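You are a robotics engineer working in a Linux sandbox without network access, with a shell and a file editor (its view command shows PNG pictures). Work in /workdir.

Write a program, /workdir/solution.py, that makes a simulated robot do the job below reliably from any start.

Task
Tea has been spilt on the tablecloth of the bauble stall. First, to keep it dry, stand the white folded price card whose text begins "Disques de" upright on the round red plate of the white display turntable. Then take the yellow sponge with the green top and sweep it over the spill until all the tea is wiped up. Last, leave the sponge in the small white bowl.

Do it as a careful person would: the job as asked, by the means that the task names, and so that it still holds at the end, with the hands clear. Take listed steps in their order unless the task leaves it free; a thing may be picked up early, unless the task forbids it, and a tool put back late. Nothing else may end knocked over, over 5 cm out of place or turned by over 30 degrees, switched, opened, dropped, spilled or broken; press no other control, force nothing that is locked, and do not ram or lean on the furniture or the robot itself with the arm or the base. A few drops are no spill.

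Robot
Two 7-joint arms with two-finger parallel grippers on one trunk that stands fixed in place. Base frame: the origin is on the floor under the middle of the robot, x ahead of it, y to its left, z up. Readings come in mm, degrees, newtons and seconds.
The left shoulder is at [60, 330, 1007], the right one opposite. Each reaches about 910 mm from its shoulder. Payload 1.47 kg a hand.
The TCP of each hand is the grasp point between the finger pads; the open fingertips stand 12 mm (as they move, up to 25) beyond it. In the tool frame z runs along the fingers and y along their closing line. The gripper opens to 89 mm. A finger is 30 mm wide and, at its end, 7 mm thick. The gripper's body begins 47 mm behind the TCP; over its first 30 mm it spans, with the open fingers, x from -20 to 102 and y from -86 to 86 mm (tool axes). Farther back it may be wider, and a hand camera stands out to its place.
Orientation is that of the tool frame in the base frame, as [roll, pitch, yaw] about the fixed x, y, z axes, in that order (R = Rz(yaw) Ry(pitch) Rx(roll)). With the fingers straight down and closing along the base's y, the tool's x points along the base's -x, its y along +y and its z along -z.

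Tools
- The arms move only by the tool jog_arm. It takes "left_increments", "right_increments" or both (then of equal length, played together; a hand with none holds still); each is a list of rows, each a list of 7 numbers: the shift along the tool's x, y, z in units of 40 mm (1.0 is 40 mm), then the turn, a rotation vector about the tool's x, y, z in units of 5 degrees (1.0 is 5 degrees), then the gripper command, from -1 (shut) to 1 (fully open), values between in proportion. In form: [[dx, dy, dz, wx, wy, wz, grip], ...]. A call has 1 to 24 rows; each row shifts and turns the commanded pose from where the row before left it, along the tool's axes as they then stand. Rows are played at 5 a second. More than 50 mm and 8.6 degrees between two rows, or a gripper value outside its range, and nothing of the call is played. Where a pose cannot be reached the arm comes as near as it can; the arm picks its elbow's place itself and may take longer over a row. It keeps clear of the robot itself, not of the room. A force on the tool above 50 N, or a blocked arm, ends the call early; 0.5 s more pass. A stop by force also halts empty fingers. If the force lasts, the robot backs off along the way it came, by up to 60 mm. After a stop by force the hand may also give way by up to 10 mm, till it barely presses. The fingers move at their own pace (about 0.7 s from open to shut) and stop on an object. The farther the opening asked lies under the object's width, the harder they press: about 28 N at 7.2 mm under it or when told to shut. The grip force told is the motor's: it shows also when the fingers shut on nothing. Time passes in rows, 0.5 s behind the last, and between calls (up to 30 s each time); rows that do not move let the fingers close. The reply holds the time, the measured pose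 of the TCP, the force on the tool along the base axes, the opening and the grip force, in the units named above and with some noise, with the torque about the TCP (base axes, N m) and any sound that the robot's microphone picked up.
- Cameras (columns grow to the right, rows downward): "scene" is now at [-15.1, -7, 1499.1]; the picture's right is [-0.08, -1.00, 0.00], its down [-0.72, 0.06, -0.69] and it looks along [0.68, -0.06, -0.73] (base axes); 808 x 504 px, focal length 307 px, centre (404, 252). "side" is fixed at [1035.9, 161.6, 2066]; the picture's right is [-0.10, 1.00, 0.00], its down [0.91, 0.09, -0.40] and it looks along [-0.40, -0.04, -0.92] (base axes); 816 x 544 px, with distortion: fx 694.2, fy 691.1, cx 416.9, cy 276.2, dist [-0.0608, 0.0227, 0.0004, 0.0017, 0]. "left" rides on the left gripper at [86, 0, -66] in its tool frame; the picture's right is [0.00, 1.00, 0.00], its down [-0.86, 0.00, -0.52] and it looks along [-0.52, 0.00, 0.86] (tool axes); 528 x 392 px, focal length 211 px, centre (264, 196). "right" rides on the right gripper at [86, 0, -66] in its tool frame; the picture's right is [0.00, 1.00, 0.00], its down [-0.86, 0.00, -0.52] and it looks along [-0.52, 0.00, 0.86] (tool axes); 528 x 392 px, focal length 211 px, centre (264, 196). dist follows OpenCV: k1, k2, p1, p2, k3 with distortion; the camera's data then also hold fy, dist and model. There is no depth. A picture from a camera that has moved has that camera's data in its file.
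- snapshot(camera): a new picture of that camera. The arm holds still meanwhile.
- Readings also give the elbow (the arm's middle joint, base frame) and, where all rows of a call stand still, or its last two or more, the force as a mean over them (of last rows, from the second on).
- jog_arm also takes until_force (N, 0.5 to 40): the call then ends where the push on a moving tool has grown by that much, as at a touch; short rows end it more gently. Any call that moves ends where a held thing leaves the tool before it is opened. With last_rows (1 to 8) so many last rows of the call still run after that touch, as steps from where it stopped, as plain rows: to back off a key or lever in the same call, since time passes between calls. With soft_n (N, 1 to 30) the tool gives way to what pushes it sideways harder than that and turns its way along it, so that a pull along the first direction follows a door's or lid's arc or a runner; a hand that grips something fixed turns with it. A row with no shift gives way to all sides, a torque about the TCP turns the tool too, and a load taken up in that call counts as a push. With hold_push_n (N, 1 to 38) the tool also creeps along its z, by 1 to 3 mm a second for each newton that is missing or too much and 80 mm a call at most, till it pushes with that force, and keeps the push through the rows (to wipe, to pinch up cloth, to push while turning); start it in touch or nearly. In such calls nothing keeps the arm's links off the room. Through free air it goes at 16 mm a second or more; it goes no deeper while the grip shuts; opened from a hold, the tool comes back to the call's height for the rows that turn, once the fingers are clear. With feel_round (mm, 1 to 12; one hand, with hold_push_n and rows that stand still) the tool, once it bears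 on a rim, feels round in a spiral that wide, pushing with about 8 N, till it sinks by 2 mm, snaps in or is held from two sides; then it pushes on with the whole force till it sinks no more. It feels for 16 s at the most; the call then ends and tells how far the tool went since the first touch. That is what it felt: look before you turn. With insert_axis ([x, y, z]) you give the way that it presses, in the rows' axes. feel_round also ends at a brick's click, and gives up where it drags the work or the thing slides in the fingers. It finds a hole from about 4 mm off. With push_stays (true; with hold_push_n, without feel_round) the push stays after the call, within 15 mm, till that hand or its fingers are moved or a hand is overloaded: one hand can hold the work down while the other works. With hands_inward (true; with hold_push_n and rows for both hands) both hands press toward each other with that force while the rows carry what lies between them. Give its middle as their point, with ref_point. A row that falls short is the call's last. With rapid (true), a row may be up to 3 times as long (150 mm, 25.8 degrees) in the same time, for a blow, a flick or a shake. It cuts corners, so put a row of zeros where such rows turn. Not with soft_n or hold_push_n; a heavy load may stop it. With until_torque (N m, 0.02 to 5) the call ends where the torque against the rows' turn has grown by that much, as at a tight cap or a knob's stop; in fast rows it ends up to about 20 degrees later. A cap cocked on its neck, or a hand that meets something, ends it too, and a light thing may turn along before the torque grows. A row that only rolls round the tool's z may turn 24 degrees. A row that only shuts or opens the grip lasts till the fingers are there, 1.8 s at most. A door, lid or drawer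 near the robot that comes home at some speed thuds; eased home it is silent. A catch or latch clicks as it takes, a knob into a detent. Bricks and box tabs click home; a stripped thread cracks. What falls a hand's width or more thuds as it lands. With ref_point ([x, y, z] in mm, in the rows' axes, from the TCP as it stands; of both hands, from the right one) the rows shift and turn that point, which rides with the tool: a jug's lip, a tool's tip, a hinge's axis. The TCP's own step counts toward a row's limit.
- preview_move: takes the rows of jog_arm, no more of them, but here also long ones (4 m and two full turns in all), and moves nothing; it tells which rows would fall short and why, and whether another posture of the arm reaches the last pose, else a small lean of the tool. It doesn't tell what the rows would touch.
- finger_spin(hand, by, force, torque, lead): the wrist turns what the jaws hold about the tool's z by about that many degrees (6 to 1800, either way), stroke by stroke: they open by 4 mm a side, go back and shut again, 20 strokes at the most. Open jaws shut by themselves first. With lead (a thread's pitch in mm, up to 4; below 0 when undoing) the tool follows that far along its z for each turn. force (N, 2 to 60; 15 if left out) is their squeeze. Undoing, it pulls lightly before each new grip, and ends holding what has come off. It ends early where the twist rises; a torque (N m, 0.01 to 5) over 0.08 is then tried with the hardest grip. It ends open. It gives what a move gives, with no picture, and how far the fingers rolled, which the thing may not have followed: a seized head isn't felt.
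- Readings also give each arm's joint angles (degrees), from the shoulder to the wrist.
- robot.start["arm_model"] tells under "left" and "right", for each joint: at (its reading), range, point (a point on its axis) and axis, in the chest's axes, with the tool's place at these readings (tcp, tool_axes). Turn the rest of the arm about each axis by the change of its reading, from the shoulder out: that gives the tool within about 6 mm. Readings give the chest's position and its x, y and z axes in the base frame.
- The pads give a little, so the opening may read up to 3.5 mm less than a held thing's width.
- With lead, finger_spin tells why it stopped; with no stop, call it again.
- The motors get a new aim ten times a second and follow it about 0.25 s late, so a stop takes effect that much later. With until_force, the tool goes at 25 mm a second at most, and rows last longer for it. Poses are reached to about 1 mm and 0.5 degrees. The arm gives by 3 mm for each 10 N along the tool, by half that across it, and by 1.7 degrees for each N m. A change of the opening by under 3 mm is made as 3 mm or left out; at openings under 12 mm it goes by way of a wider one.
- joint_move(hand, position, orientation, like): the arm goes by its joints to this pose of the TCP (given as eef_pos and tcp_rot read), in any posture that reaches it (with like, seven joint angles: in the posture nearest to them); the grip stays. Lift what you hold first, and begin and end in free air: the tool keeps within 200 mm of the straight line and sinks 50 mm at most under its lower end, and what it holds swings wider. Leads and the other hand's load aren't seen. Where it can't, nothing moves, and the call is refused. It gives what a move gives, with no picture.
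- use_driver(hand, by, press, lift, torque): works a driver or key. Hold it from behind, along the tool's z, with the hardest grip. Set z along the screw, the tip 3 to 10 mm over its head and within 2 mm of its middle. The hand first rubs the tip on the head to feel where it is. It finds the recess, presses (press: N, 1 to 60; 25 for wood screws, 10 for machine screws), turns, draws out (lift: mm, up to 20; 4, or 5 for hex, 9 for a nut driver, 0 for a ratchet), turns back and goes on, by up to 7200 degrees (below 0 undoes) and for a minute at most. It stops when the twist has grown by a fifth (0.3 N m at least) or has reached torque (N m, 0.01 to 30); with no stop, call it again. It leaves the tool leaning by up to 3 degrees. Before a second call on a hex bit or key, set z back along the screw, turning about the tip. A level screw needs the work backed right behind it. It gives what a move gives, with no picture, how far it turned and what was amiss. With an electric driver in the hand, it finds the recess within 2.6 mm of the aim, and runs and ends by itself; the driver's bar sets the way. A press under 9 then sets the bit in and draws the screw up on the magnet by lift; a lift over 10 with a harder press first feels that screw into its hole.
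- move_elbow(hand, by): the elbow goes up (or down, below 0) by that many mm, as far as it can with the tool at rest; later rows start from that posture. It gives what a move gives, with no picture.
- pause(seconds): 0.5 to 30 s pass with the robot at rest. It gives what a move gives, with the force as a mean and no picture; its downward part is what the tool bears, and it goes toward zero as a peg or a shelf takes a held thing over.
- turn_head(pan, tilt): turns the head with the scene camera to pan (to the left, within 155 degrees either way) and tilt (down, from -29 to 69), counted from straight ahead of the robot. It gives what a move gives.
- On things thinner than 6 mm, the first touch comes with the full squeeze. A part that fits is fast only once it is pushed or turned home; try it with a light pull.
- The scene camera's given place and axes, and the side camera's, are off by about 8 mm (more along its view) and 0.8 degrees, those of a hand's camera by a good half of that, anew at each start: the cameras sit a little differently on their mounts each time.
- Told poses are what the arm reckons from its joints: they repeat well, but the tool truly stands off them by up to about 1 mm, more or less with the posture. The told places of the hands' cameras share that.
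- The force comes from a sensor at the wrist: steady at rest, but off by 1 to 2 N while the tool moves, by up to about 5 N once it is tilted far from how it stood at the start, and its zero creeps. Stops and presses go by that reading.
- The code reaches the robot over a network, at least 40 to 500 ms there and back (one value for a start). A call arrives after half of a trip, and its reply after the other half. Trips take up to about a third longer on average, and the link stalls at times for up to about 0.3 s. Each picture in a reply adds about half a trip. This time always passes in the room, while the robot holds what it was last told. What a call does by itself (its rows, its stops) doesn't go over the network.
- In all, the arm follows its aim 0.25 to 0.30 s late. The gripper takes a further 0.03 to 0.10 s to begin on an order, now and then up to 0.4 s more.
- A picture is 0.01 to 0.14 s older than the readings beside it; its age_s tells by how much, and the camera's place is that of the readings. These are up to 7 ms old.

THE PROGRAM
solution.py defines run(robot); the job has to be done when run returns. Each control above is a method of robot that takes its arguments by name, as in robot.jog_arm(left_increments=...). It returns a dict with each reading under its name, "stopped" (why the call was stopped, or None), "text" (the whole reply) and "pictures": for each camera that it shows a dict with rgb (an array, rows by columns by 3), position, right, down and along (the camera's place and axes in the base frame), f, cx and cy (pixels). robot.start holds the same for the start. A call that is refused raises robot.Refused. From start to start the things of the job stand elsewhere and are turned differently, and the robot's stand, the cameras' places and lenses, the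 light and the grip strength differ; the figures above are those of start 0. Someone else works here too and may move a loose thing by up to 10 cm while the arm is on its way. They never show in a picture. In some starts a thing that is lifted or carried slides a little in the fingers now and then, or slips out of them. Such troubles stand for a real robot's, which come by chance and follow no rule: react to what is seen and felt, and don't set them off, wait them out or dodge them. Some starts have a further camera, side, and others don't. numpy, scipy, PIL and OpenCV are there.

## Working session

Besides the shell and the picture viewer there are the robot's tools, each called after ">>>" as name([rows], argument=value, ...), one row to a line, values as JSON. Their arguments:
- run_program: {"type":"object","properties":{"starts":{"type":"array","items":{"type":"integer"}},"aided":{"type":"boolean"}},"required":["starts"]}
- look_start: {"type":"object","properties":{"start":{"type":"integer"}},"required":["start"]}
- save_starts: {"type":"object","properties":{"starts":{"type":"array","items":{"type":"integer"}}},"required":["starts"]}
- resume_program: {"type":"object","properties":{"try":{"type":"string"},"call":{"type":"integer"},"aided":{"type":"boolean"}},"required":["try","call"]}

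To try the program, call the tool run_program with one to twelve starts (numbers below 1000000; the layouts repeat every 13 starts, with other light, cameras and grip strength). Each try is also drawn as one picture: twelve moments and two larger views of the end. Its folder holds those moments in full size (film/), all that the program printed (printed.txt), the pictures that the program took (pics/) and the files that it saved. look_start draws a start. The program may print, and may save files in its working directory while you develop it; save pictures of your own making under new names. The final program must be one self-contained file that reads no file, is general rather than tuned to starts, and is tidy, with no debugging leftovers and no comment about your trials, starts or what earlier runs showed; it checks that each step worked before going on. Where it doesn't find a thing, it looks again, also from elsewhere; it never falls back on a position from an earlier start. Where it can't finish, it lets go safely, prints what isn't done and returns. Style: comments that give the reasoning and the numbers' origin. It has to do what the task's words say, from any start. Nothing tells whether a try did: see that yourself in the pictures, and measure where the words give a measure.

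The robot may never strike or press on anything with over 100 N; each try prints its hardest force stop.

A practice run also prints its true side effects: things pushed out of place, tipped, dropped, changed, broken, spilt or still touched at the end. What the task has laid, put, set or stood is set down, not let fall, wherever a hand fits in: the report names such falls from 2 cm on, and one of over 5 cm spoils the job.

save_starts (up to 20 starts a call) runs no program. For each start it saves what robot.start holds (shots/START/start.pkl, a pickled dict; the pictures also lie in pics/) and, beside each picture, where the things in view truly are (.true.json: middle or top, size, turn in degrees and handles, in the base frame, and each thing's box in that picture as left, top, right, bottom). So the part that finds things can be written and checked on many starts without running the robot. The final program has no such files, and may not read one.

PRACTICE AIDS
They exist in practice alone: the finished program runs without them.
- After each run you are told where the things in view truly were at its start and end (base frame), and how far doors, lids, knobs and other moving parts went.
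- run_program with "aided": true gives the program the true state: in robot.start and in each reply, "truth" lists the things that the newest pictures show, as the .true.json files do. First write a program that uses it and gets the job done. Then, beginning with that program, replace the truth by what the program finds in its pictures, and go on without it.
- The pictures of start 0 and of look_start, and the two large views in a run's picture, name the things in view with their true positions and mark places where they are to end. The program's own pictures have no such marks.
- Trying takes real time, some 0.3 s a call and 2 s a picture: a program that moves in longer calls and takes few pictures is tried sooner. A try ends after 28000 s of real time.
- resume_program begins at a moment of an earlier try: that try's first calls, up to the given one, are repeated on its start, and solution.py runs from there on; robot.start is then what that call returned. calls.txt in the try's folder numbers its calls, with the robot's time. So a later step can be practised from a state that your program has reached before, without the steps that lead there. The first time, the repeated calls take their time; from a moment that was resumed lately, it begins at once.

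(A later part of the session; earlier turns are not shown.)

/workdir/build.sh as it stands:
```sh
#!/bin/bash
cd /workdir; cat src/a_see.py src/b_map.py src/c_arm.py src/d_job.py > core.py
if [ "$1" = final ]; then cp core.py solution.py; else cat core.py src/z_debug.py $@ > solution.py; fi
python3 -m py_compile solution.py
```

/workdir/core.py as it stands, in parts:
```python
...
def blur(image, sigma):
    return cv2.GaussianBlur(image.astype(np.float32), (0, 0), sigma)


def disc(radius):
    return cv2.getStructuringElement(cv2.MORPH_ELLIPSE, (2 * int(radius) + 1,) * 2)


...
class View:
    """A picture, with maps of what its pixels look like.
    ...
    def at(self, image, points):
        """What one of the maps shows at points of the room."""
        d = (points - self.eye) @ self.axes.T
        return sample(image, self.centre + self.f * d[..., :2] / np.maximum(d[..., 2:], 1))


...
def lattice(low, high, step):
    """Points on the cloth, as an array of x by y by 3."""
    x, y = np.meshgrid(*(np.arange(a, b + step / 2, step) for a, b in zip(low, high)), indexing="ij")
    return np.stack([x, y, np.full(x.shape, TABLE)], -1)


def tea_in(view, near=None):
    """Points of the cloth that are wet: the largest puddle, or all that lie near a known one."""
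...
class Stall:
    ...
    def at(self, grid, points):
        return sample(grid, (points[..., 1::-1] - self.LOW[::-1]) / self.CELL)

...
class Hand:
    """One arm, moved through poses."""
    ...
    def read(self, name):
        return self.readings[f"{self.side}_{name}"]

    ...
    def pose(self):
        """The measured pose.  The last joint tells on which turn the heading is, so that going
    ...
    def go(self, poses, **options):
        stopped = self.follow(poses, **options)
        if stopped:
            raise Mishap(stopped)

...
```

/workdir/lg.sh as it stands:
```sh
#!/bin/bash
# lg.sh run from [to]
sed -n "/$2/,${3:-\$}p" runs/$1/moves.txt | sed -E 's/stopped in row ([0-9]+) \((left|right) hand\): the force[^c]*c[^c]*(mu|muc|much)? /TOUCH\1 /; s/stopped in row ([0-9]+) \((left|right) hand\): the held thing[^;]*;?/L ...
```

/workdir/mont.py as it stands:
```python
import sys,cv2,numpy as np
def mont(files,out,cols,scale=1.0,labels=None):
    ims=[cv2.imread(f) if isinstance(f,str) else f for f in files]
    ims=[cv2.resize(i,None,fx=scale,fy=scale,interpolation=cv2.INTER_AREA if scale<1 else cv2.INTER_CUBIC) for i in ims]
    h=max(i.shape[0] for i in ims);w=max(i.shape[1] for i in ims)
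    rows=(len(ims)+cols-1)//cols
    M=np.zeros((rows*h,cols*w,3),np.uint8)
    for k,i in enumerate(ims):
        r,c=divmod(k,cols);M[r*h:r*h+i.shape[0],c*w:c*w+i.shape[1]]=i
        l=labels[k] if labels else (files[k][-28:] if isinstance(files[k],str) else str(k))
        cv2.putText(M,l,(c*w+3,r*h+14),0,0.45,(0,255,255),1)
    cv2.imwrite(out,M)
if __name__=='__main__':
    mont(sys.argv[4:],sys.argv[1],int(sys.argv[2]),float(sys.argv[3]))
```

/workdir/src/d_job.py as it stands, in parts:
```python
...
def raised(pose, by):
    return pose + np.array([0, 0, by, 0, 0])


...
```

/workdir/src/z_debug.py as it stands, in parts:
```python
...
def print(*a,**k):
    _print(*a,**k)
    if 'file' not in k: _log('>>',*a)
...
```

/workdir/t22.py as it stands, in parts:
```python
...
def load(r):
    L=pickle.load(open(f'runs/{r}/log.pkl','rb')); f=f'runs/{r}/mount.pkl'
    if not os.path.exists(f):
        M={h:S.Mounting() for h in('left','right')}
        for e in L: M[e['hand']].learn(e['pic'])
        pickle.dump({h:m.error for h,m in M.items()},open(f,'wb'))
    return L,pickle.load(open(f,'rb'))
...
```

View /workdir/view/m1.png

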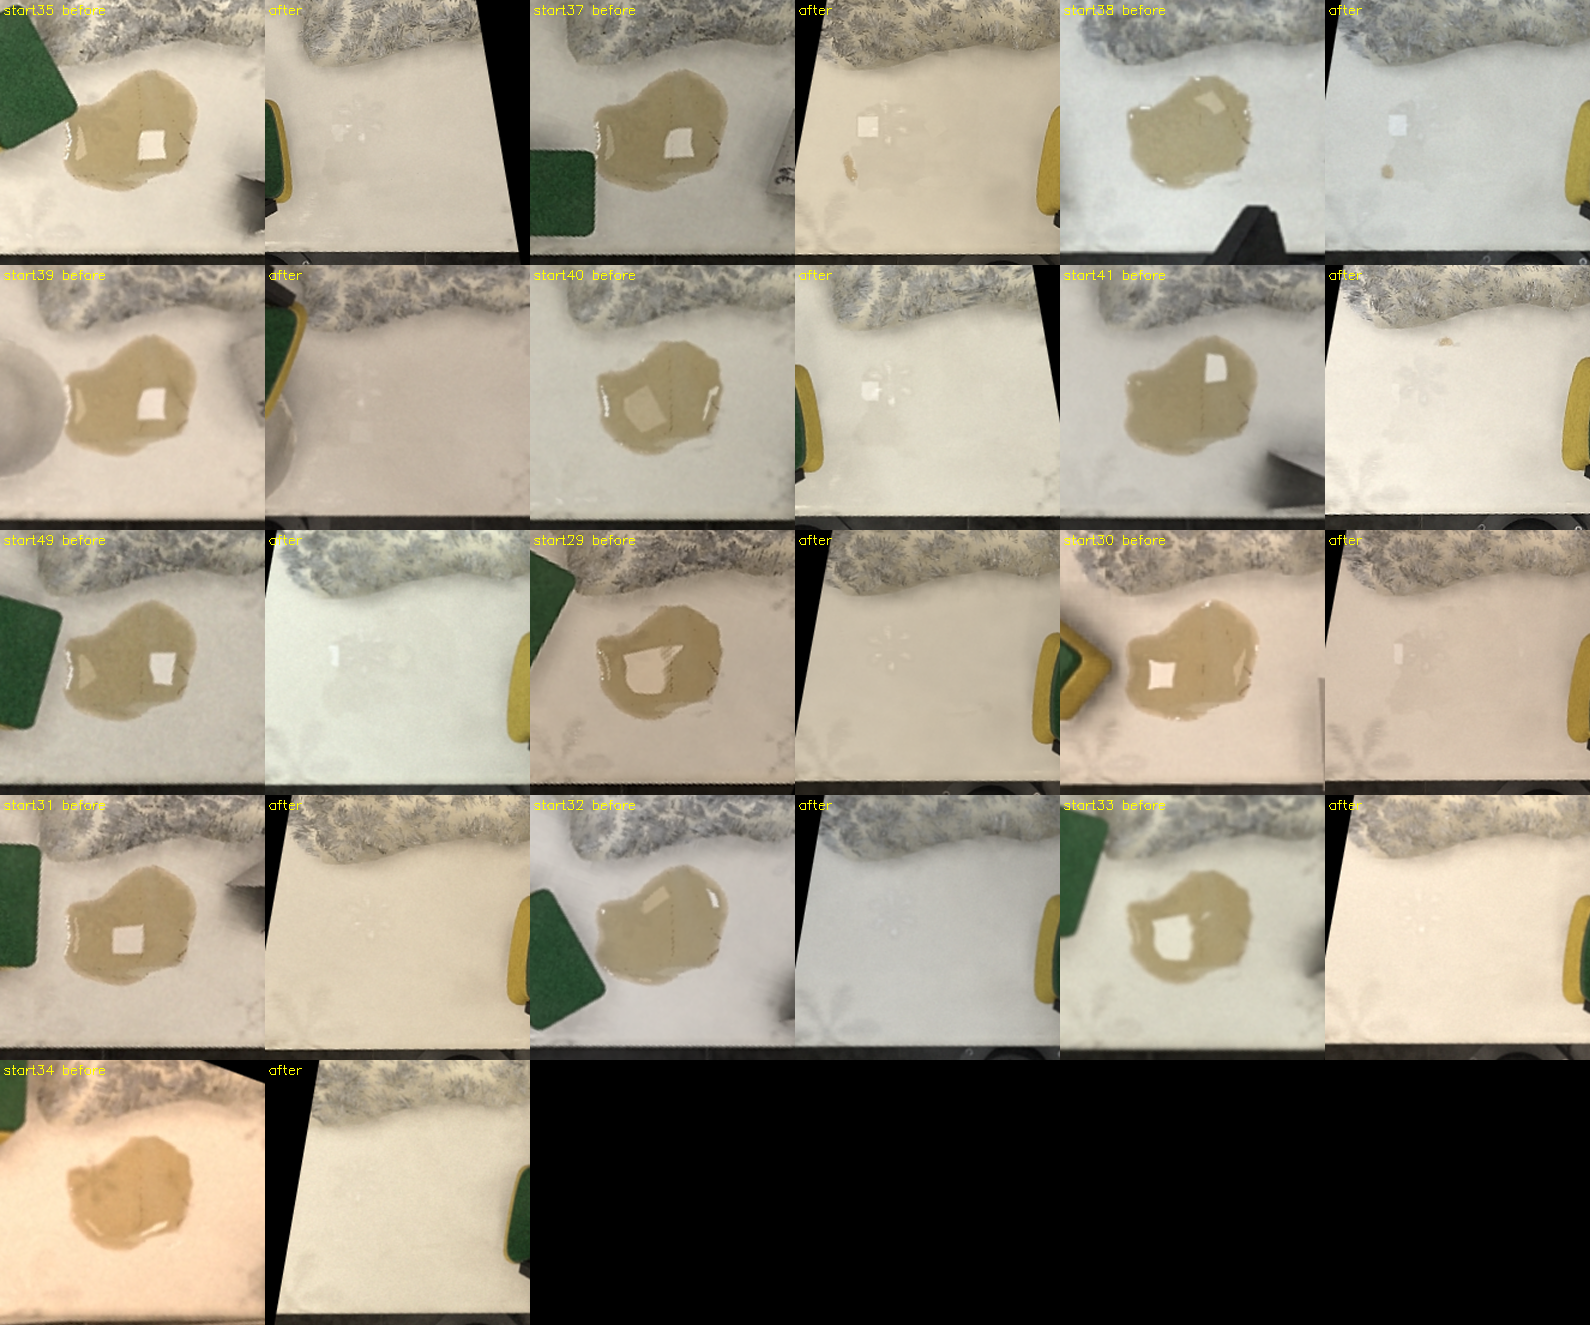

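```bash
cd /workdir && export OMP_NUM_THREADS=1 OPENBLAS_NUM_THREADS=1 && cat > t26.py <<'E'
import sys,re,glob,pickle,cv2,numpy as np,core as S
from scipy import ndimage
from mont import mont
ims=[];lab=[]
for d in ['runs/031_start37','runs/031_start38','runs/031_start41','runs/031_start35']:
    L=pickle.load(open(d+'/log.pkl','rb')); T=open(d+'/moves.txt').read()
    V=[S.View(e['pic'],e['mount'],89,False) for e in L[10:14]]
    tea=max((S.tea_in(v) for v in V),key=len); c=tea.mean(0)
    P=S.lattice(c[:2]-110,c[:2]+110,1)[::-1,::-1]
    m=list(re.finditer(r'pic (\d+) .*\n.*\n>> tea left',T))[-1]
    e=L[int(m[1])]; v=S.View(e['pic'],e['mount'],47,True)
    image=S.blur(e['pic']['rgb'],1)+8; bright=image.mean(2)>=np.percentile(image.mean(2),75)
    log=np.log(image/np.median(image[bright],axis=0))
    yellow=S.blur(log[...,:2].mean(2)-log[...,2],0.7)
    Y=v.at(yellow,P); print(d,v.eye,Y[40:200,30:190].max(), (v.at(v.tea,P)>0.5)[40:200,30:190].sum())
    im=np.uint8(v.at(e['pic']['rgb'].astype(np.float32),P))[...,::-1].copy()
    for t in tea[::7]:
        im[int(c[0]+110-t[0]),int(c[1]+110-t[1])]=(255,0,255)
    ims+= [im, cv2.cvtColor(np.uint8(np.clip(Y/0.2,0,1)*255),cv2.COLOR_GRAY2BGR)]; lab+=[d[5:],'yellow/0.2']
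mont(ims,'view/m1.png',4,1.6,lab)
E
python3 t26.py; for s in 37 38 41; do echo; ./lg.sh 031_start$s 'plan sponge' '/tea left/' | grep -v 'fit\|mounting' | cut -c1-120; done
```

```text
runs/031_start37 [ 563.36946593 -243.30492335  935.71012068] 0.15374516 0
runs/031_start38 [ 513.74765472 -243.59926542  943.12301489] 0.16306542 0
runs/031_start41 [ 508.14479092 -237.12166298  942.6748336 ] 0.13763805 0
runs/031_start35 [560.95213073 -18.94196902 914.79349026] 0.05579376 0

   plan sponge right [532.  22. 784.  90.   0.] None
85 t168.8 l 3  [529,459,1028] [-179,-28,5] [0,0,0] 61.9 0.0 q [-6,-17,-10,135,4,33,-14]  
86 t170.6 l 5  [409,530,1030] [179,-0,19] [0,-0,0] 61.9 0.0 q [-14,-15,-13,121,-3,72,-7]  
87 t171.6 joint_move left [-7, -15, -19, 121, -5, 72, -5] None
88 t175.9 r 18  [532,22,838] [-179,0,90] [-0,-0,-0] 78.0 0.0 q [28,31,9,96,-6,52,-49]  
89 snap right pic 23 c[619,381,833]y71.0t0 s[531,-2,766] b[640,167,774]
90 t177.1 r 1  [530,26,829] [179,-0,89] [0,-0,0] 78.0 0.0 q [29,32,9,96,-6,51,-48]  
91 t179.6 r 8 {4} [531,27,783] [180,0,89] [-0,0,0] 78.0 0.1 q [31,36,6,97,-5,46,-48]  
92 t181.2 r 3  [531,27,785] [179,-0,89] [-0,0,2] 47.3 5.8 q [31,36,6,98,-5,45,-48]  c[619,381,833]y71.0t0 s[531,-2,766] 
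93 t182.0 r 1  [531,27,797] [-179,-0,89] [-0,0,-0] 46.8 5.0 q [31,35,7,97,-5,47,-48]  c[619,381,833]y71.0t0 s[531,-2,774
94 t184.3 r 8  [519,-135,799] [-179,0,99] [-0,0,-0] 46.3 5.0 q [14,20,8,121,-4,39,-73]  c[619,381,833]y71.0t0 s[525,-165
95 t186.7 r 14 {3} [520,-135,787] [179,0,99] [-0,-0,1] 47.6 6.7 q [15,21,8,121,-5,36,-73] TOUCH9 c[619,381,833]y71.0t0 s
96 t190.7 r 17 {6} [603,-120,785] [-179,0,100] [-2,-0,2] 47.6 5.3 q [14,34,7,100,-6,45,-75]  c[619,381,833]y71.0t0 s[608
97 t194.7 r 17 {6} [519,-135,785] [179,0,100] [1,0,2] 47.6 5.6 q [14,21,8,121,-5,36,-73]  c[619,381,833]y71.0t0 s[526,-1
98 t197.0 r 9 {6} [514,-94,785] [180,-0,100] [-0,-1,2] 47.6 5.6 q [17,23,10,118,-6,37,-68]  c[619,381,833]y71.0t0 s[520,
99 t201.0 r 17 {6} [595,-80,785] [-179,0,99] [-2,-0,2] 47.6 5.5 q [17,36,8,97,-7,46,-70]  c[619,381,833]y71.0t0 s[600,-1
100 t205.0 r 17 {6} [514,-94,785] [179,0,100] [1,0,2] 47.6 5.5 q [17,23,10,119,-6,37,-67]  c[619,381,833]y71.0t0 s[521,-
101 t206.1 r 2  [513,-94,804] [-180,0,100] [-0,0,0] 47.3 3.5 q [16,21,11,118,-6,40,-68]  c[619,381,833]y71.0t0 s[519,-12
102 t208.8 r 7  [557,-268,834] [180,-37,80] [-0,0,-0] 47.3 5.2 q [-22,18,17,123,47,47,-121]  c[619,381,833]y71.0t0 s[556
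103 snap right pic 24 c[619,381,833]y71.0t0 s[556,-278,798] b[640,167,774]
>> tea left 0
   plan sponge right [531.  27. 784.  89.   0.] None
104 t211.0 r 1  [557,-268,834] [-179,-37,80] [-0,0,-0] 47.3 4.4 q [-22,18,17,123,47,47,-121]  c[619,381,833]y71.0t0 s[55
105 t214.4 r 13  [567,75,835] [-179,-38,49] [-0,0,-0] 47.3 4.7 q [30,30,14,112,52,-1,-62]  c[619,381,833]y71.0t0 s[562,6
106 snap right pic 25 c[619,381,833]y71.0t0 s[561,68,799] b[640,167,774]
107 t215.6 r 2  [566,75,851] [-179,-38,49] [-0,0,-0] 47.3 4.5 q [32,28,10,113,50,1,-59]  c[619,381,833]y71.0t0 s[561,68,
108 t218.8 r 12  [670,195,884] [179,-37,40] [0,-0,-0] 47.3 4.7 q [55,54,-21,69,31,23,-16]  c[619,381,833]y71.0t0 s[663,1
109 t220.0 r 3  [663,189,857] [-179,-38,39] [-0,0,-0] 47.3 4.9 q [54,54,-18,73,32,18,-18]  c[619,381,833]y71.0t0 s[656,1
110 t224.5 r 23 {3} [653,180,828] [-179,-38,40] [0,0,1] 47.6 5.1 q [53,53,-15,77,33,13,-22] TOUCH20 c[619,381,833]y71.0t
111 t226.1 r 3  [653,180,827] [-179,-38,40] [0,0,0] 70.5 0.2 q [53,53,-15,77,33,13,-22]  
112 t227.5 r 3  [653,181,827] [179,-38,40] [-0,0,0] 88.4 0.1 q [53,54,-15,77,33,13,-21]  
113 t228.9 r 4  [629,160,867] [179,-38,40] [0,0,-0] 88.4 0.0 q [56,43,-16,88,33,12,-22]  
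114 t230.7 r 5  [629,160,1030] [-179,-38,40] [-0,0,-0] 88.4 0.0 q [60,32,-25,80,23,32,-12]  
115 t235.8 r 19  [410,-528,1030] [-179,-0,-19] [-0,0,0] 88.4 0.0 q [44,-35,-58,120,-29,80,16]  
116 t238.3 joint_move right [-5, -15, -21, 121, -6, 73, -4] None
117 t242.1 l 12  [560,108,923] [179,-25,-14] [0,-0,0] 61.9 0.0 q [16,4,8,129,-13,22,21]  
118 snap left pic 26 c[619,381,833]y71.0t0 s[648,175,800] b[638,167,774]
119 t244.7 l 5  [576,272,917] [-179,-35,-14] [0,-0,-0] 61.9 0.0 q [9,0,0,141,32,4,-36]  
120 snap left pic 27 c[619,381,833]y71.0t0 s[648,175,800] b[638,167,774]
121 t246.5 l 3  [538,291,917] [179,-32,5] [-0,-0,-0] 61.9 0.0 q [-9,-8,12,148,-20,8,28]  
122 snap left pic 28 c[619,381,833]y71.0t0 s[648,175,800] b[638,167,774]
123 t248.5 l 5  [533,459,921] [179,-29,5] [-0,-0,0] 61.9 0.1 q [2,-6,-17,144,13,14,-22]  
124 snap left pic 29 c[619,381,833]y71.0t0 s[648,175,800] b[638,167,774]
>> tea left 0

   plan sponge right [524.  40. 784.  15.   0.] None
66 t137.8 l 3  [473,608,1029] [-180,-21,22] [0,0,0] 61.9 0.1 q [-87,-17,48,125,25,47,-30]  
67 t139.3 l 4  [408,530,1029] [-179,-0,20] [-0,-0,0] 61.9 0.0 q [-86,-24,48,121,18,75,-25]  
68 t142.6 joint_move left [-5, -15, -21, 121, -6, 73, -4] None
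69 t146.8 r 17  [524,39,838] [-179,0,15] [0,0,-0] 77.9 0.1 q [27,32,12,95,-8,53,28]  
70 snap right pic 20 c[569,545,833]y119.0t0 s[500,33,766] b[485,305,774]
71 t148.3 r 1  [530,39,829] [179,0,15] [-0,0,0] 77.9 0.0 q [28,33,12,94,-8,52,28]  
72 t150.8 r 8 {4} [529,39,783] [-179,0,15] [0,0,-0] 77.9 0.2 q [28,37,11,96,-9,47,28]  
73 t152.5 r 3  [530,40,785] [-179,-0,15] [0,0,2] 48.4 5.9 q [28,37,11,95,-9,47,28]  c[569,545,833]y119.0t0 s[500,32,766]
74 t153.5 r 1  [529,39,797] [179,-0,15] [0,0,-0] 48.1 4.3 q [28,36,11,95,-9,48,28]  c[569,545,833]y119.0t0 s[499,31,775]
75 t156.9 r 13  [476,-126,799] [-179,0,100] [0,0,-0] 48.1 4.5 q [-2,16,28,129,-13,37,-64]  c[569,545,833]y119.0t0 s[482,
76 t159.3 r 14 {3} [477,-126,787] [179,0,100] [-0,0,1] 48.1 5.3 q [-2,18,27,129,-14,35,-63] TOUCH9 c[569,545,833]y119.0t
77 t163.0 r 15 {6} [549,-114,786] [180,0,99] [-1,-0,2] 48.1 5.4 q [0,29,24,112,-17,41,-63]  c[569,545,833]y119.0t0 s[554
78 t166.7 r 15 {6} [477,-127,785] [179,0,100] [1,0,2] 48.1 5.8 q [-1,18,27,129,-14,34,-63]  c[569,545,833]y119.0t0 s[484
79 t168.8 r 7 {6} [470,-96,786] [179,0,100] [0,-1,1] 48.1 5.9 q [1,19,27,127,-16,35,-58]  c[569,545,833]y119.0t0 s[476,-
80 t172.7 r 16 {6} [545,-82,785] [-179,0,100] [-1,-0,2] 48.1 5.8 q [4,31,24,109,-18,43,-60]  c[569,545,833]y119.0t0 s[54
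81 t176.4 r 15 {6} [471,-95,786] [180,0,100] [1,0,2] 48.1 5.3 q [1,20,27,127,-15,36,-58]  c[569,545,833]y119.0t0 s[478,-
82 t177.4 r 1  [470,-96,797] [-179,0,100] [-0,0,-0] 48.1 4.8 q [1,18,28,127,-14,37,-60]  c[569,545,833]y119.0t0 s[476,-1
83 t179.5 r 7  [509,-265,834] [179,-38,80] [-0,1,-0] 47.5 4.4 q [-45,13,40,133,46,43,-123]  c[569,545,833]y119.0t0 s[507
84 snap right pic 21 c[569,545,833]y119.0t0 s[508,-277,797] b[485,305,774]
>> tea left 0
   plan sponge right [530.  40. 784.  16.   0.] None
85 t181.1 r 1  [510,-265,835] [-179,-38,80] [-0,0,-0] 47.5 4.7 q [-45,13,40,133,45,43,-121]  c[569,545,833]y119.0t0 s[50
86 t185.2 r 16  [508,189,836] [-179,-38,99] [-0,0,-0] 47.5 4.5 q [15,44,34,93,20,29,-78]  c[569,545,833]y119.0t0 s[509,1
87 snap right pic 22 c[569,545,833]y119.0t0 s[510,178,799] b[485,305,774]
88 t186.5 r 1  [508,188,847] [179,-38,100] [0,0,-0] 47.5 4.7 q [15,43,34,93,20,30,-78]  c[569,545,833]y119.0t0 s[510,178
89 t189.7 r 10  [509,343,884] [-179,-38,59] [-0,0,-0] 47.5 4.8 q [57,52,-1,68,9,21,-10]  c[569,545,833]y119.0t0 s[504,33
90 t191.0 r 3  [502,334,858] [179,-38,59] [0,0,-0] 47.5 5.1 q [57,52,0,73,9,15,-11]  c[569,545,833]y119.0t0 s[497,325,82
91 t195.4 r 23 {3} [497,324,830] [179,-38,60] [0,0,1] 48.1 5.5 q [56,52,0,77,9,11,-12] TOUCH19 c[569,545,833]y119.0t0 s[
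92 t196.9 r 3  [497,325,829] [179,-38,60] [-0,0,0] 70.0 0.2 q [56,53,0,77,9,11,-12]  
93 t198.6 r 3  [498,325,829] [179,-38,60] [-0,0,-0] 88.7 0.1 q [56,53,0,77,9,11,-12]  
94 t200.2 r 4  [482,298,868] [179,-38,60] [-0,0,-0] 88.7 0.0 q [55,43,0,88,9,10,-12]  
95 t202.7 r 5  [482,298,1030] [-179,-37,60] [-0,0,-0] 88.7 0.1 q [56,31,-1,79,6,31,-8]  
96 t207.6 r 21  [410,-529,1028] [-179,-0,-20] [0,0,0] 88.7 0.1 q [27,-23,-48,121,-17,75,6]  
97 t210.0 joint_move right [-4, -16, -22, 121, -6, 72, -4] None
98 t213.0 l 11  [406,294,938] [-179,-10,-50] [-0,0,0] 61.9 0.1 q [18,-28,-16,150,0,50,-47]  
99 snap left pic 23 c[569,545,833]y119.0t0 s[491,315,799] b[485,305,774]
100 t217.1 l 15  [406,355,937] [179,-11,49] [-0,0,-0] 61.9 0.0 q [-11,-28,11,150,-3,49,50]  
101 snap left pic 24 c[569,545,833]y119.0t0 s[491,315,799] b[485,305,774]
102 t219.8 l 6  [494,451,916] [-179,-37,22] [-0,0,-1] 61.9 0.0 q [-32,-13,11,156,-36,-1,39]  
103 snap left pic 25 c[569,545,833]y119.0t0 s[491,315,799] b[485,305,774]
104 t221.9 l 5  [469,610,926] [179,-21,23] [0,0,0] 61.9 0.0 q [0,-5,-35,136,4,26,-16]  
105 snap left pic 26 c[569,545,833]y119.0t0 s[491,315,799] b[485,305,774]
>> tea left 0

   plan sponge right [491. 107. 784.   7.   0.] None
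82 t153.9 l 3  [423,507,1030] [-179,-25,12] [0,0,-0] 62.4 0.0 q [-28,-32,0,145,9,43,-21]  
83 t155.5 l 4  [410,530,1029] [179,0,20] [0,0,0] 62.4 0.1 q [-33,-14,2,121,1,72,-10]  
84 t157.0 joint_move left [-4, -15, -22, 121, -6, 73, -4] None
85 t162.3 r 19  [491,107,840] [179,0,6] [-0,0,-0] 78.1 0.1 q [32,36,16,88,-11,56,45]  
86 snap right pic 25 c[515,435,833]y-80.0t0 s[468,103,766] b[608,152,774]
87 t164.5 r 1  [494,105,827] [-179,0,6] [-0,0,-0] 78.1 0.0 q [32,37,15,89,-11,54,45]  
88 t167.0 r 8 {4} [493,106,784] [179,0,6] [-0,0,-0] 78.1 0.0 q [33,41,14,90,-12,50,46]  
89 t168.7 r 3  [494,107,786] [179,-0,6] [0,0,2] 48.0 6.1 q [33,41,14,89,-12,50,46]  c[515,435,833]y-80.0t0 s[468,104,766
90 t169.7 r 1  [493,106,796] [179,0,6] [-0,0,-0] 47.7 4.7 q [33,40,14,89,-12,51,46]  c[515,435,833]y-80.0t0 s[467,103,77
91 t173.0 r 13  [505,-193,799] [-179,0,-60] [-0,0,-0] 47.7 4.0 q [18,14,-1,129,1,35,76]  c[515,435,833]y-80.0t0 s[492,-1
92 t175.3 r 14 {3} [506,-192,788] [179,-0,-60] [-0,0,1] 48.0 4.9 q [18,16,-1,128,0,35,76] TOUCH8 c[515,435,833]y-80.0t0 
93 t178.8 r 14 {6} [561,-160,787] [-179,0,-60] [-1,-1,2] 48.0 5.8 q [19,25,0,114,1,39,77]  c[515,435,833]y-80.0t0 s[546,
94 t182.1 r 13 {6} [506,-191,787] [-179,-0,-60] [1,0,2] 48.0 5.4 q [18,16,-1,129,0,34,76]  c[515,435,833]y-80.0t0 s[494,
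95 t183.9 r 5 {6} [495,-174,787] [179,-0,-60] [0,-1,2] 48.0 5.6 q [20,16,-1,129,0,34,79]  c[515,435,833]y-80.0t0 s[482,-
96 t187.6 r 15 {6} [554,-137,787] [179,0,-60] [-1,-0,2] 48.0 5.3 q [21,26,0,113,0,40,80]  c[515,435,833]y-80.0t0 s[539,-
97 t191.1 r 14 {6} [496,-173,787] [-179,-0,-60] [1,1,2] 48.0 5.3 q [20,16,-1,130,0,33,79]  c[515,435,833]y-80.0t0 s[484,
98 t192.9 r 5 {6} [483,-156,787] [180,-0,-60] [0,-1,2] 48.0 5.9 q [22,15,0,131,0,33,82]  c[515,435,833]y-80.0t0 s[470,-1
99 t196.6 r 15 {6} [543,-117,786] [179,-0,-60] [-2,-1,2] 48.0 5.7 q [23,25,0,114,0,39,83]  c[515,435,833]y-80.0t0 s[528,
100 t200.2 r 14 {6} [484,-153,787] [-179,-0,-59] [1,1,2] 48.0 5.3 q [22,15,0,131,0,33,82]  c[515,435,833]y-80.0t0 s[472,
101 t201.2 r 1  [484,-153,798] [-180,0,-59] [-0,0,-0] 47.7 4.4 q [23,13,0,130,0,35,82]  c[515,435,833]y-80.0t0 s[471,-13
102 t206.1 r 21  [507,-262,834] [-180,-38,79] [-0,1,-0] 47.7 4.3 q [-68,21,64,135,33,36,-113]  c[515,435,833]y-80.0t0 s[
103 snap right pic 26 c[515,435,833]y-80.0t0 s[507,-270,799] b[608,152,774]
>> tea left 0
   plan sponge right [494. 106. 784.   6.   0.] None
104 t207.9 r 1  [507,-263,834] [-179,-38,79] [-0,0,-0] 47.7 4.5 q [-67,21,64,135,33,36,-113]  c[515,435,833]y-80.0t0 s[5
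105 t211.8 r 12  [549,52,848] [-179,-38,60] [-0,0,-0] 47.7 4.2 q [6,28,34,120,34,1,-61]  c[515,435,833]y-80.0t0 s[547,47
106 snap right pic 27 c[515,435,833]y-80.0t0 s[547,47,813] b[608,152,774]
107 t213.9 r 1  [549,53,847] [-179,-37,60] [-0,0,-0] 47.7 4.7 q [6,28,34,120,34,1,-61]  c[515,435,833]y-80.0t0 s[547,47,
108 t217.6 r 15  [640,178,883] [-179,-38,40] [-0,0,-1] 47.7 4.7 q [53,45,-14,82,23,15,-14]  c[515,435,833]y-80.0t0 s[636
109 t218.9 r 3  [633,172,858] [-179,-38,39] [-0,0,-0] 47.7 4.2 q [52,45,-12,86,24,11,-15]  c[515,435,833]y-80.0t0 s[629,
110 t223.6 r 24 {3} [625,165,830] [179,-38,40] [-0,0,1] 47.7 5.3 q [51,47,-10,89,24,6,-16] TOUCH20 c[515,435,833]y-80.0t
111 t225.1 r 3  [625,165,829] [179,-37,40] [-0,0,-0] 69.4 0.0 q [51,47,-10,88,24,7,-16]  
112 t226.8 r 3  [625,165,829] [179,-37,40] [-0,0,-0] 89.0 0.0 q [51,47,-10,88,24,7,-16]  
113 t228.3 r 4  [600,146,868] [179,-37,40] [-0,0,-0] 89.0 0.1 q [53,37,-11,98,24,7,-16]  
114 t230.2 r 5  [601,145,1029] [-179,-37,39] [-0,0,-0] 89.0 0.0 q [58,25,-20,91,15,27,-7]  
115 t234.6 r 18  [408,-528,1031] [-180,-0,-20] [-0,0,-0] 89.0 0.0 q [38,-30,-55,120,-24,78,12]  
116 t236.3 joint_move right [-4, -15, -22, 121, -6, 73, -4] None
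117 t240.2 l 12  [529,95,924] [179,-24,-15] [0,0,0] 62.4 0.0 q [16,0,10,133,-11,22,20]  
118 snap left pic 28 c[515,435,833]y-80.0t0 s[618,160,800] b[608,152,774]
119 t243.3 l 5  [549,256,917] [-179,-35,-16] [0,0,-0] 62.4 0.0 q [24,-5,-12,147,31,2,-36]  
120 snap left pic 29 c[515,435,833]y-80.0t0 s[618,160,800] b[608,152,774]
121 t245.9 l 5  [417,388,933] [179,-16,-37] [0,0,-0] 62.4 0.0 q [6,-27,-21,151,4,44,-53]  
122 snap left pic 30 c[515,435,833]y-80.0t0 s[618,160,800] b[608,152,774]
123 t248.8 l 8  [423,510,923] [-180,-25,12] [0,0,0] 62.4 0.0 q [-13,-24,-15,157,2,21,-18]  
124 snap left pic 31 c[515,435,833]y-80.0t0 s[618,160,800] b[608,152,774]
>> tea left 0
```

View /workdir/view/m1.png

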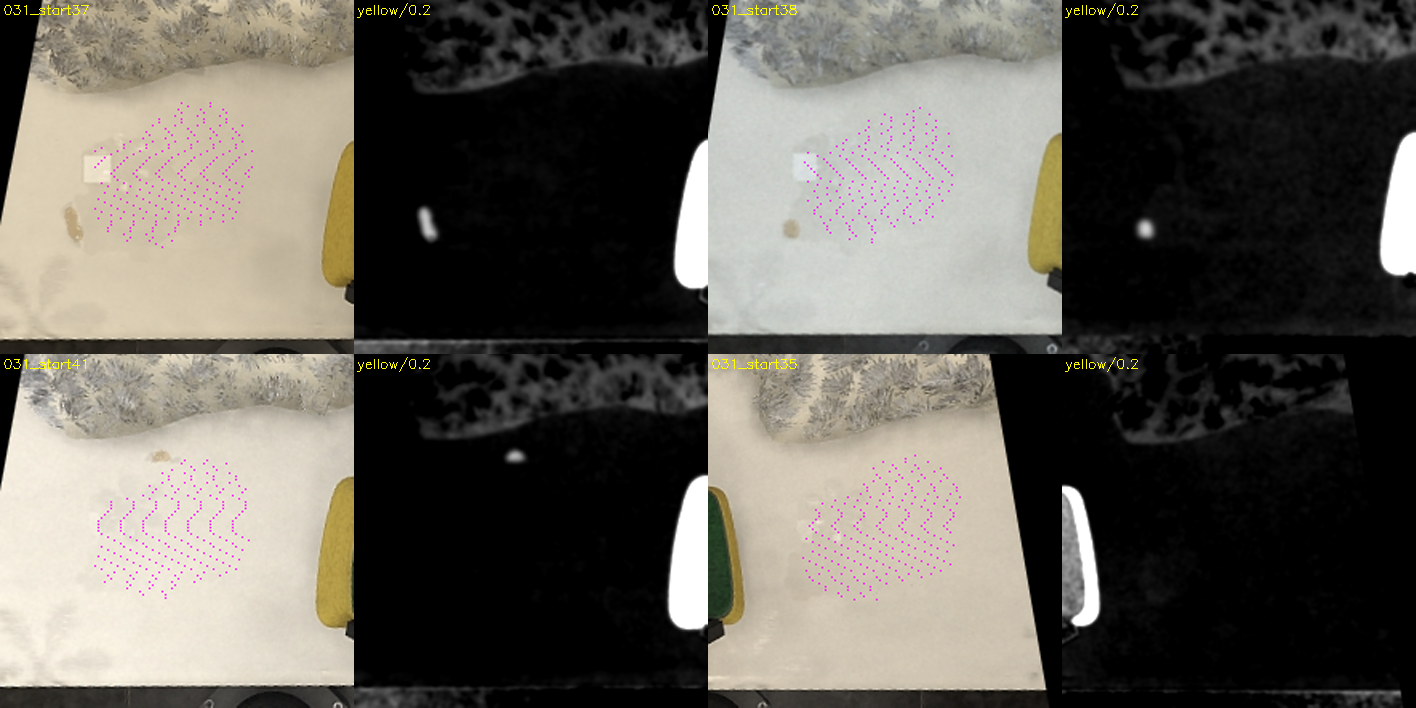

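```bash
cd /workdir && cat > exp_film.py <<'E'

def run(robot):
    h=Hand(robot,'right'); h.opening=46.0; peek=h.pose()
    def snap(): robot.snapshot(camera='right')
    snap(); robot.pause(seconds=20); snap(); robot.pause(seconds=30); robot.pause(seconds=30); snap()
    def lane(y):
        a=np.array([514,y,785.,100,0]); b=np.array([595,y+14,785.,100,0])
        h.go([raised(a,20)]); h.go([a],step=4); h.go([b],step=5); h.go([a],step=5); h.go([raised(a,20)]); h.go([peek]); snap()
    lane(-94); lane(-70); lane(-70)
E
./build.sh exp_film.py; sed -n '100,106p' runs/031_start37/calls.txt | cut -c1-120
```

```text
100 205.0 s jog_arm
101 206.1 s jog_arm
102 208.8 s jog_arm
103 208.9 s snapshot
104 211.0 s jog_arm
105 214.4 s jog_arm
106 214.5 s snapshot
```

>>> resume_program(try="031_start37", call=102, aided=true)

```text
start 37: the program ran to its end; ended at 340 s after 27 calls; force stops 0; side effects: sponge is still touched; picture: runs/032_start37/film.png
truly, at the start (base frame, mm): christmas disc price card middle [558.0, -246.0, 787.0], turned 161.0 degrees; turntable top [619.0, 379.0, 796.0], turned 158.0 degrees; sponge middle [531.0, -2.0, 766.0]; weighing bowl middle [640.0, 167.0, 774.0], turned 57.0 degrees; bauble cap middle [643.0, -630.0, 830.0], turned -56.0 degrees; bauble cap middle [642.0, -745.0, 831.0], turned -64.0 degrees; eighteen euro price card middle [535.0, -598.0, 753.0], turned -86.0 degrees; bauble middle [629.0, -622.0, 797.0], turned -56.0 degrees; bauble middle [630.0, -739.0, 797.0], turned -64.0 degrees; speckled card stand middle [639.0, -610.0, 761.0], turned -89.0 degrees; dotted card stand middle [636.0, -732.0, 761.0], turned -95.0 degrees; wooden peg middle [470.0, -867.0, 769.0], turned -90.0 degrees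; wooden peg middle [463.0, -463.0, 746.0], turned -90.0 degrees; acrylic disc middle [600.0, -506.0, 751.0], turned -70.0 degrees; bauble middle [609.0, -873.0, 795.0], turned -85.0 degrees; bauble cap middle [630.0, -883.0, 822.0], turned -85.0 degrees
truly, at the end (base frame, mm): christmas disc price card middle [619.0, 381.0, 833.0], turned 71.0 degrees; turntable top [619.0, 379.0, 796.0], turned 158.0 degrees; sponge middle [556.0, -278.0, 797.0]; weighing bowl middle [640.0, 167.0, 774.0], turned 57.0 degrees; acrylic disc middle [644.0, -337.0, 751.0], turned -52.0 degrees; acrylic disc middle [567.0, -403.0, 751.0], turned -60.0 degrees; bauble middle [753.0, -273.0, 790.0], turned -33.0 degrees; bauble middle [754.0, -353.0, 789.0], turned -36.0 degrees; bauble cap middle [773.0, -243.0, 797.0], turned -33.0 degrees; acrylic disc middle [669.0, -441.0, 751.0], turned -62.0 degrees; bauble middle [770.0, -203.0, 787.0], turned -32.0 degrees; bauble cap middle [776.0, -323.0, 795.0], turned -36.0 degrees; wooden peg middle [463.0, -463.0, 746.0], turned -90.0 degrees; bauble middle [741.0, -97.0, 814.0], turned -27.0 degrees; bauble cap middle [788.0, -173.0, 794.0], turned -32.0 degrees; acrylic disc middle [600.0, -506.0, 751.0], turned -70.0 degrees
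truly, parts that move: turntable plate turns from 0 (shut) to 360 (open) degrees: 0 at the start, 0 to 0.3 on the way, 0.3 at the end; turntable switch slides from 0 (shut) to 14 (open) mm: 0 at the start, 0 to 0 on the way, 0 at the end; cash box key turns from 0 (shut) to 90 (open) degrees: 0 at the start, 0 to 0 on the way, 0 at the end
```

```bash
cd /workdir && ls runs/032_start37/pics | head -30; python3 - <<'E'
import cv2,glob,numpy as np
from mont import mont
fs=sorted(glob.glob('runs/032_start37/pics/*right.png'))
ims=[]
for f in fs[-6:]:
    im=cv2.imread(f)[10:190,160:370].astype(np.float32); m=np.median(im,axis=(0,1))
    ims.append(np.uint8(np.clip((im/m-1)*4*128+150,0,255)))
mont(ims,'view/m1.png',3,2,['0s','20s','80s','lane -94','lane -70','again'])
E
```

```text
132_right.json
132_right.png
135_right.json
135_right.png
140_right.json
140_right.png
148_right.json
148_right.png
156_right.json
156_right.png
163_right.json
163_right.png
```

View /workdir/view/m1.png

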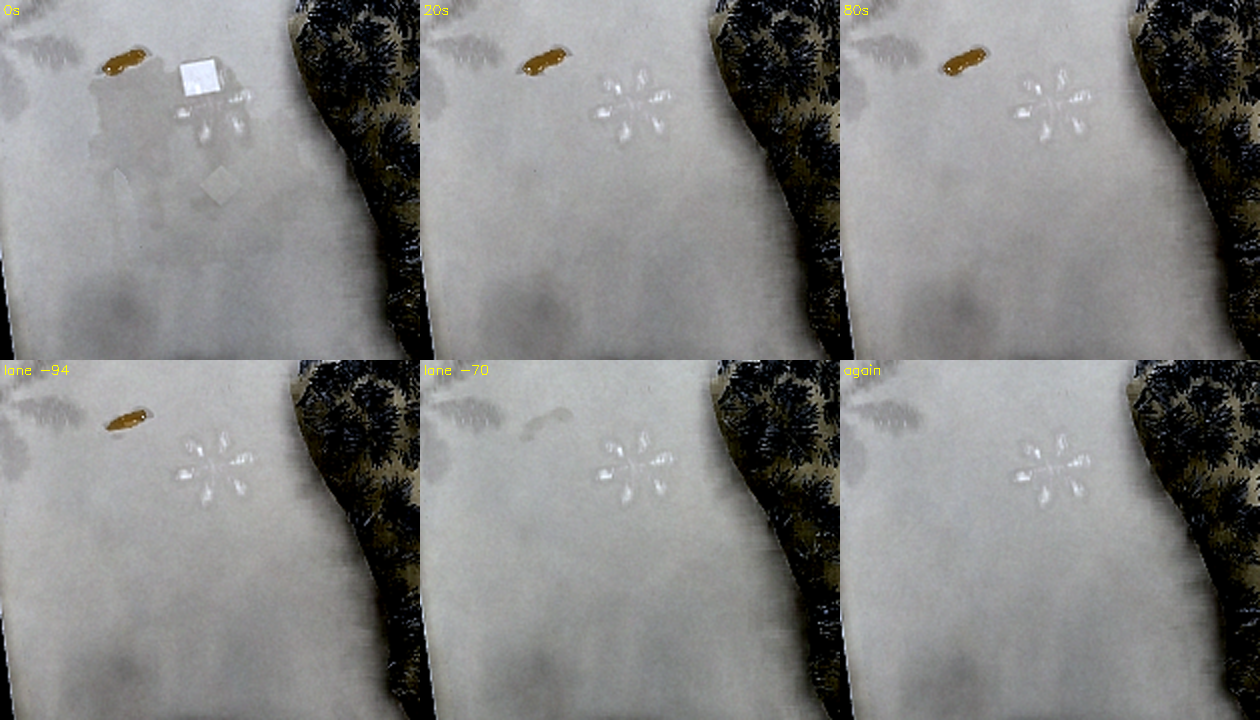

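```bash
cd /workdir && export OMP_NUM_THREADS=1 OPENBLAS_NUM_THREADS=1 && cat > t27.py <<'E'
"""collect post-wipe pictures with the survey views"""
import sys,re,glob,pickle,cv2,numpy as np,core as S
out=[]
for d in sorted(glob.glob('runs/*')):
    try: L=pickle.load(open(d+'/log.pkl','rb')); T=open(d+'/moves.txt').read()
    except Exception: continue
    ms=list(re.finditer(r'pic (\d+) .*\n.*\n>> tea left (\d+)',T))
    if not ms or len(L)<15 or 'mount' not in L[10]: continue
    print(d,[m[2] for m in ms],end='; ')
    out.append((d,[(e['pic'],e['mount']) for e in L[10:14]],[(L[int(m[1])]['pic'],L[int(m[1])]['mount']) for m in ms],L[13]['truth']))
pickle.dump(out,open('peeks.pkl','wb')); print(len(out))
E
python3 t27.py
```

```text
runs/022_start20 ['0']; runs/022_start22 ['0']; runs/030_start29 ['0']; runs/030_start30 ['0']; runs/030_start31 ['0']; runs/030_start32 ['0']; runs/030_start33 ['0']; runs/030_start34 ['0']; runs/031_start35 ['0']; runs/031_start37 ['0']; runs/031_start38 ['0']; runs/031_start39 ['0']; runs/031_start40 ['0']; runs/031_start41 ['0']; runs/031_start49 ['0']; 15
```

```bash
cd /workdir && export OMP_NUM_THREADS=1 OPENBLAS_NUM_THREADS=1 && cat > t28.py <<'E'
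import pickle,cv2,numpy as np,core as S
from scipy import ndimage
from mont import mont
ims=[];lab=[]
for d,sv,pk,tr in pickle.load(open('peeks.pkl','rb')):
    V=[S.View(p,m,89,False) for p,m in sv]; tea=max((S.tea_in(v) for v in V),key=len); c=tea.mean(0)
    P=S.lattice(c[:2]-110,c[:2]+110,2)[::-1,::-1]
    p,m=pk[-1]; v=S.View(p,m,47,True)
    image=S.blur(p['rgb'],1)+8; bright=image.mean(2)>=np.percentile(image.mean(2),75)
    log=np.log(image/np.median(image[bright],axis=0))
    Y=v.at(S.blur(log[...,:2].mean(2)-log[...,2],0.7),P); C=v.at(v.cloth,P)>0.5
    Y=Y-np.median(Y[C])
    near=ndimage.distance_transform_edt(~(np.linalg.norm(P[:,:,None,:2]-tea[::10,:2],axis=-1).min(-1)<4))*2<40
    bare=ndimage.binary_fill_holes(ndimage.binary_closing(C,S.disc(3)))
    bare=ndimage.binary_erosion(bare,S.disc(1))
    print(d[5:],'max on bare',Y[bare&near].max().round(3),'count',[(Y[bare&near]>t).sum() for t in(.04,.05,.06,.08)])
    im=np.dstack([np.uint8(bare&near)*90,np.uint8(np.clip(Y/.15,0,1)*255),np.uint8(np.clip(Y/.15,0,1)*255)])
    ims.append(im); lab.append(d[9:])
mont(ims,'view/m1.png',5,2.4,lab)
E
python3 t28.py
```

```text
022_start20 max on bare 0.015 count [np.int64(0), np.int64(0), np.int64(0), np.int64(0)]
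022_start22 max on bare 0.023 count [np.int64(0), np.int64(0), np.int64(0), np.int64(0)]
030_start29 max on bare 0.015 count [np.int64(0), np.int64(0), np.int64(0), np.int64(0)]
030_start30 max on bare 0.014 count [np.int64(0), np.int64(0), np.int64(0), np.int64(0)]
030_start31 max on bare 0.03 count [np.int64(0), np.int64(0), np.int64(0), np.int64(0)]
030_start32 max on bare 0.019 count [np.int64(0), np.int64(0), np.int64(0), np.int64(0)]
030_start33 max on bare 0.026 count [np.int64(0), np.int64(0), np.int64(0), np.int64(0)]
030_start34 max on bare 0.024 count [np.int64(0), np.int64(0), np.int64(0), np.int64(0)]
031_start35 max on bare 0.021 count [np.int64(0), np.int64(0), np.int64(0), np.int64(0)]
031_start37 max on bare 0.155 count [np.int64(46), np.int64(42), np.int64(38), np.int64(30)]
031_start38 max on bare 0.156 count [np.int64(27), np.int64(26), np.int64(24), np.int64(17)]
031_start39 max on bare 0.016 count [np.int64(0), np.int64(0), np.int64(0), np.int64(0)]
031_start40 max on bare 0.034 count [np.int64(0), np.int64(0), np.int64(0), np.int64(0)]
031_start41 max on bare 0.138 count [np.int64(19), np.int64(18), np.int64(16), np.int64(12)]
031_start49 max on bare 0.016 count [np.int64(0), np.int64(0), np.int64(0), np.int64(0)]
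```

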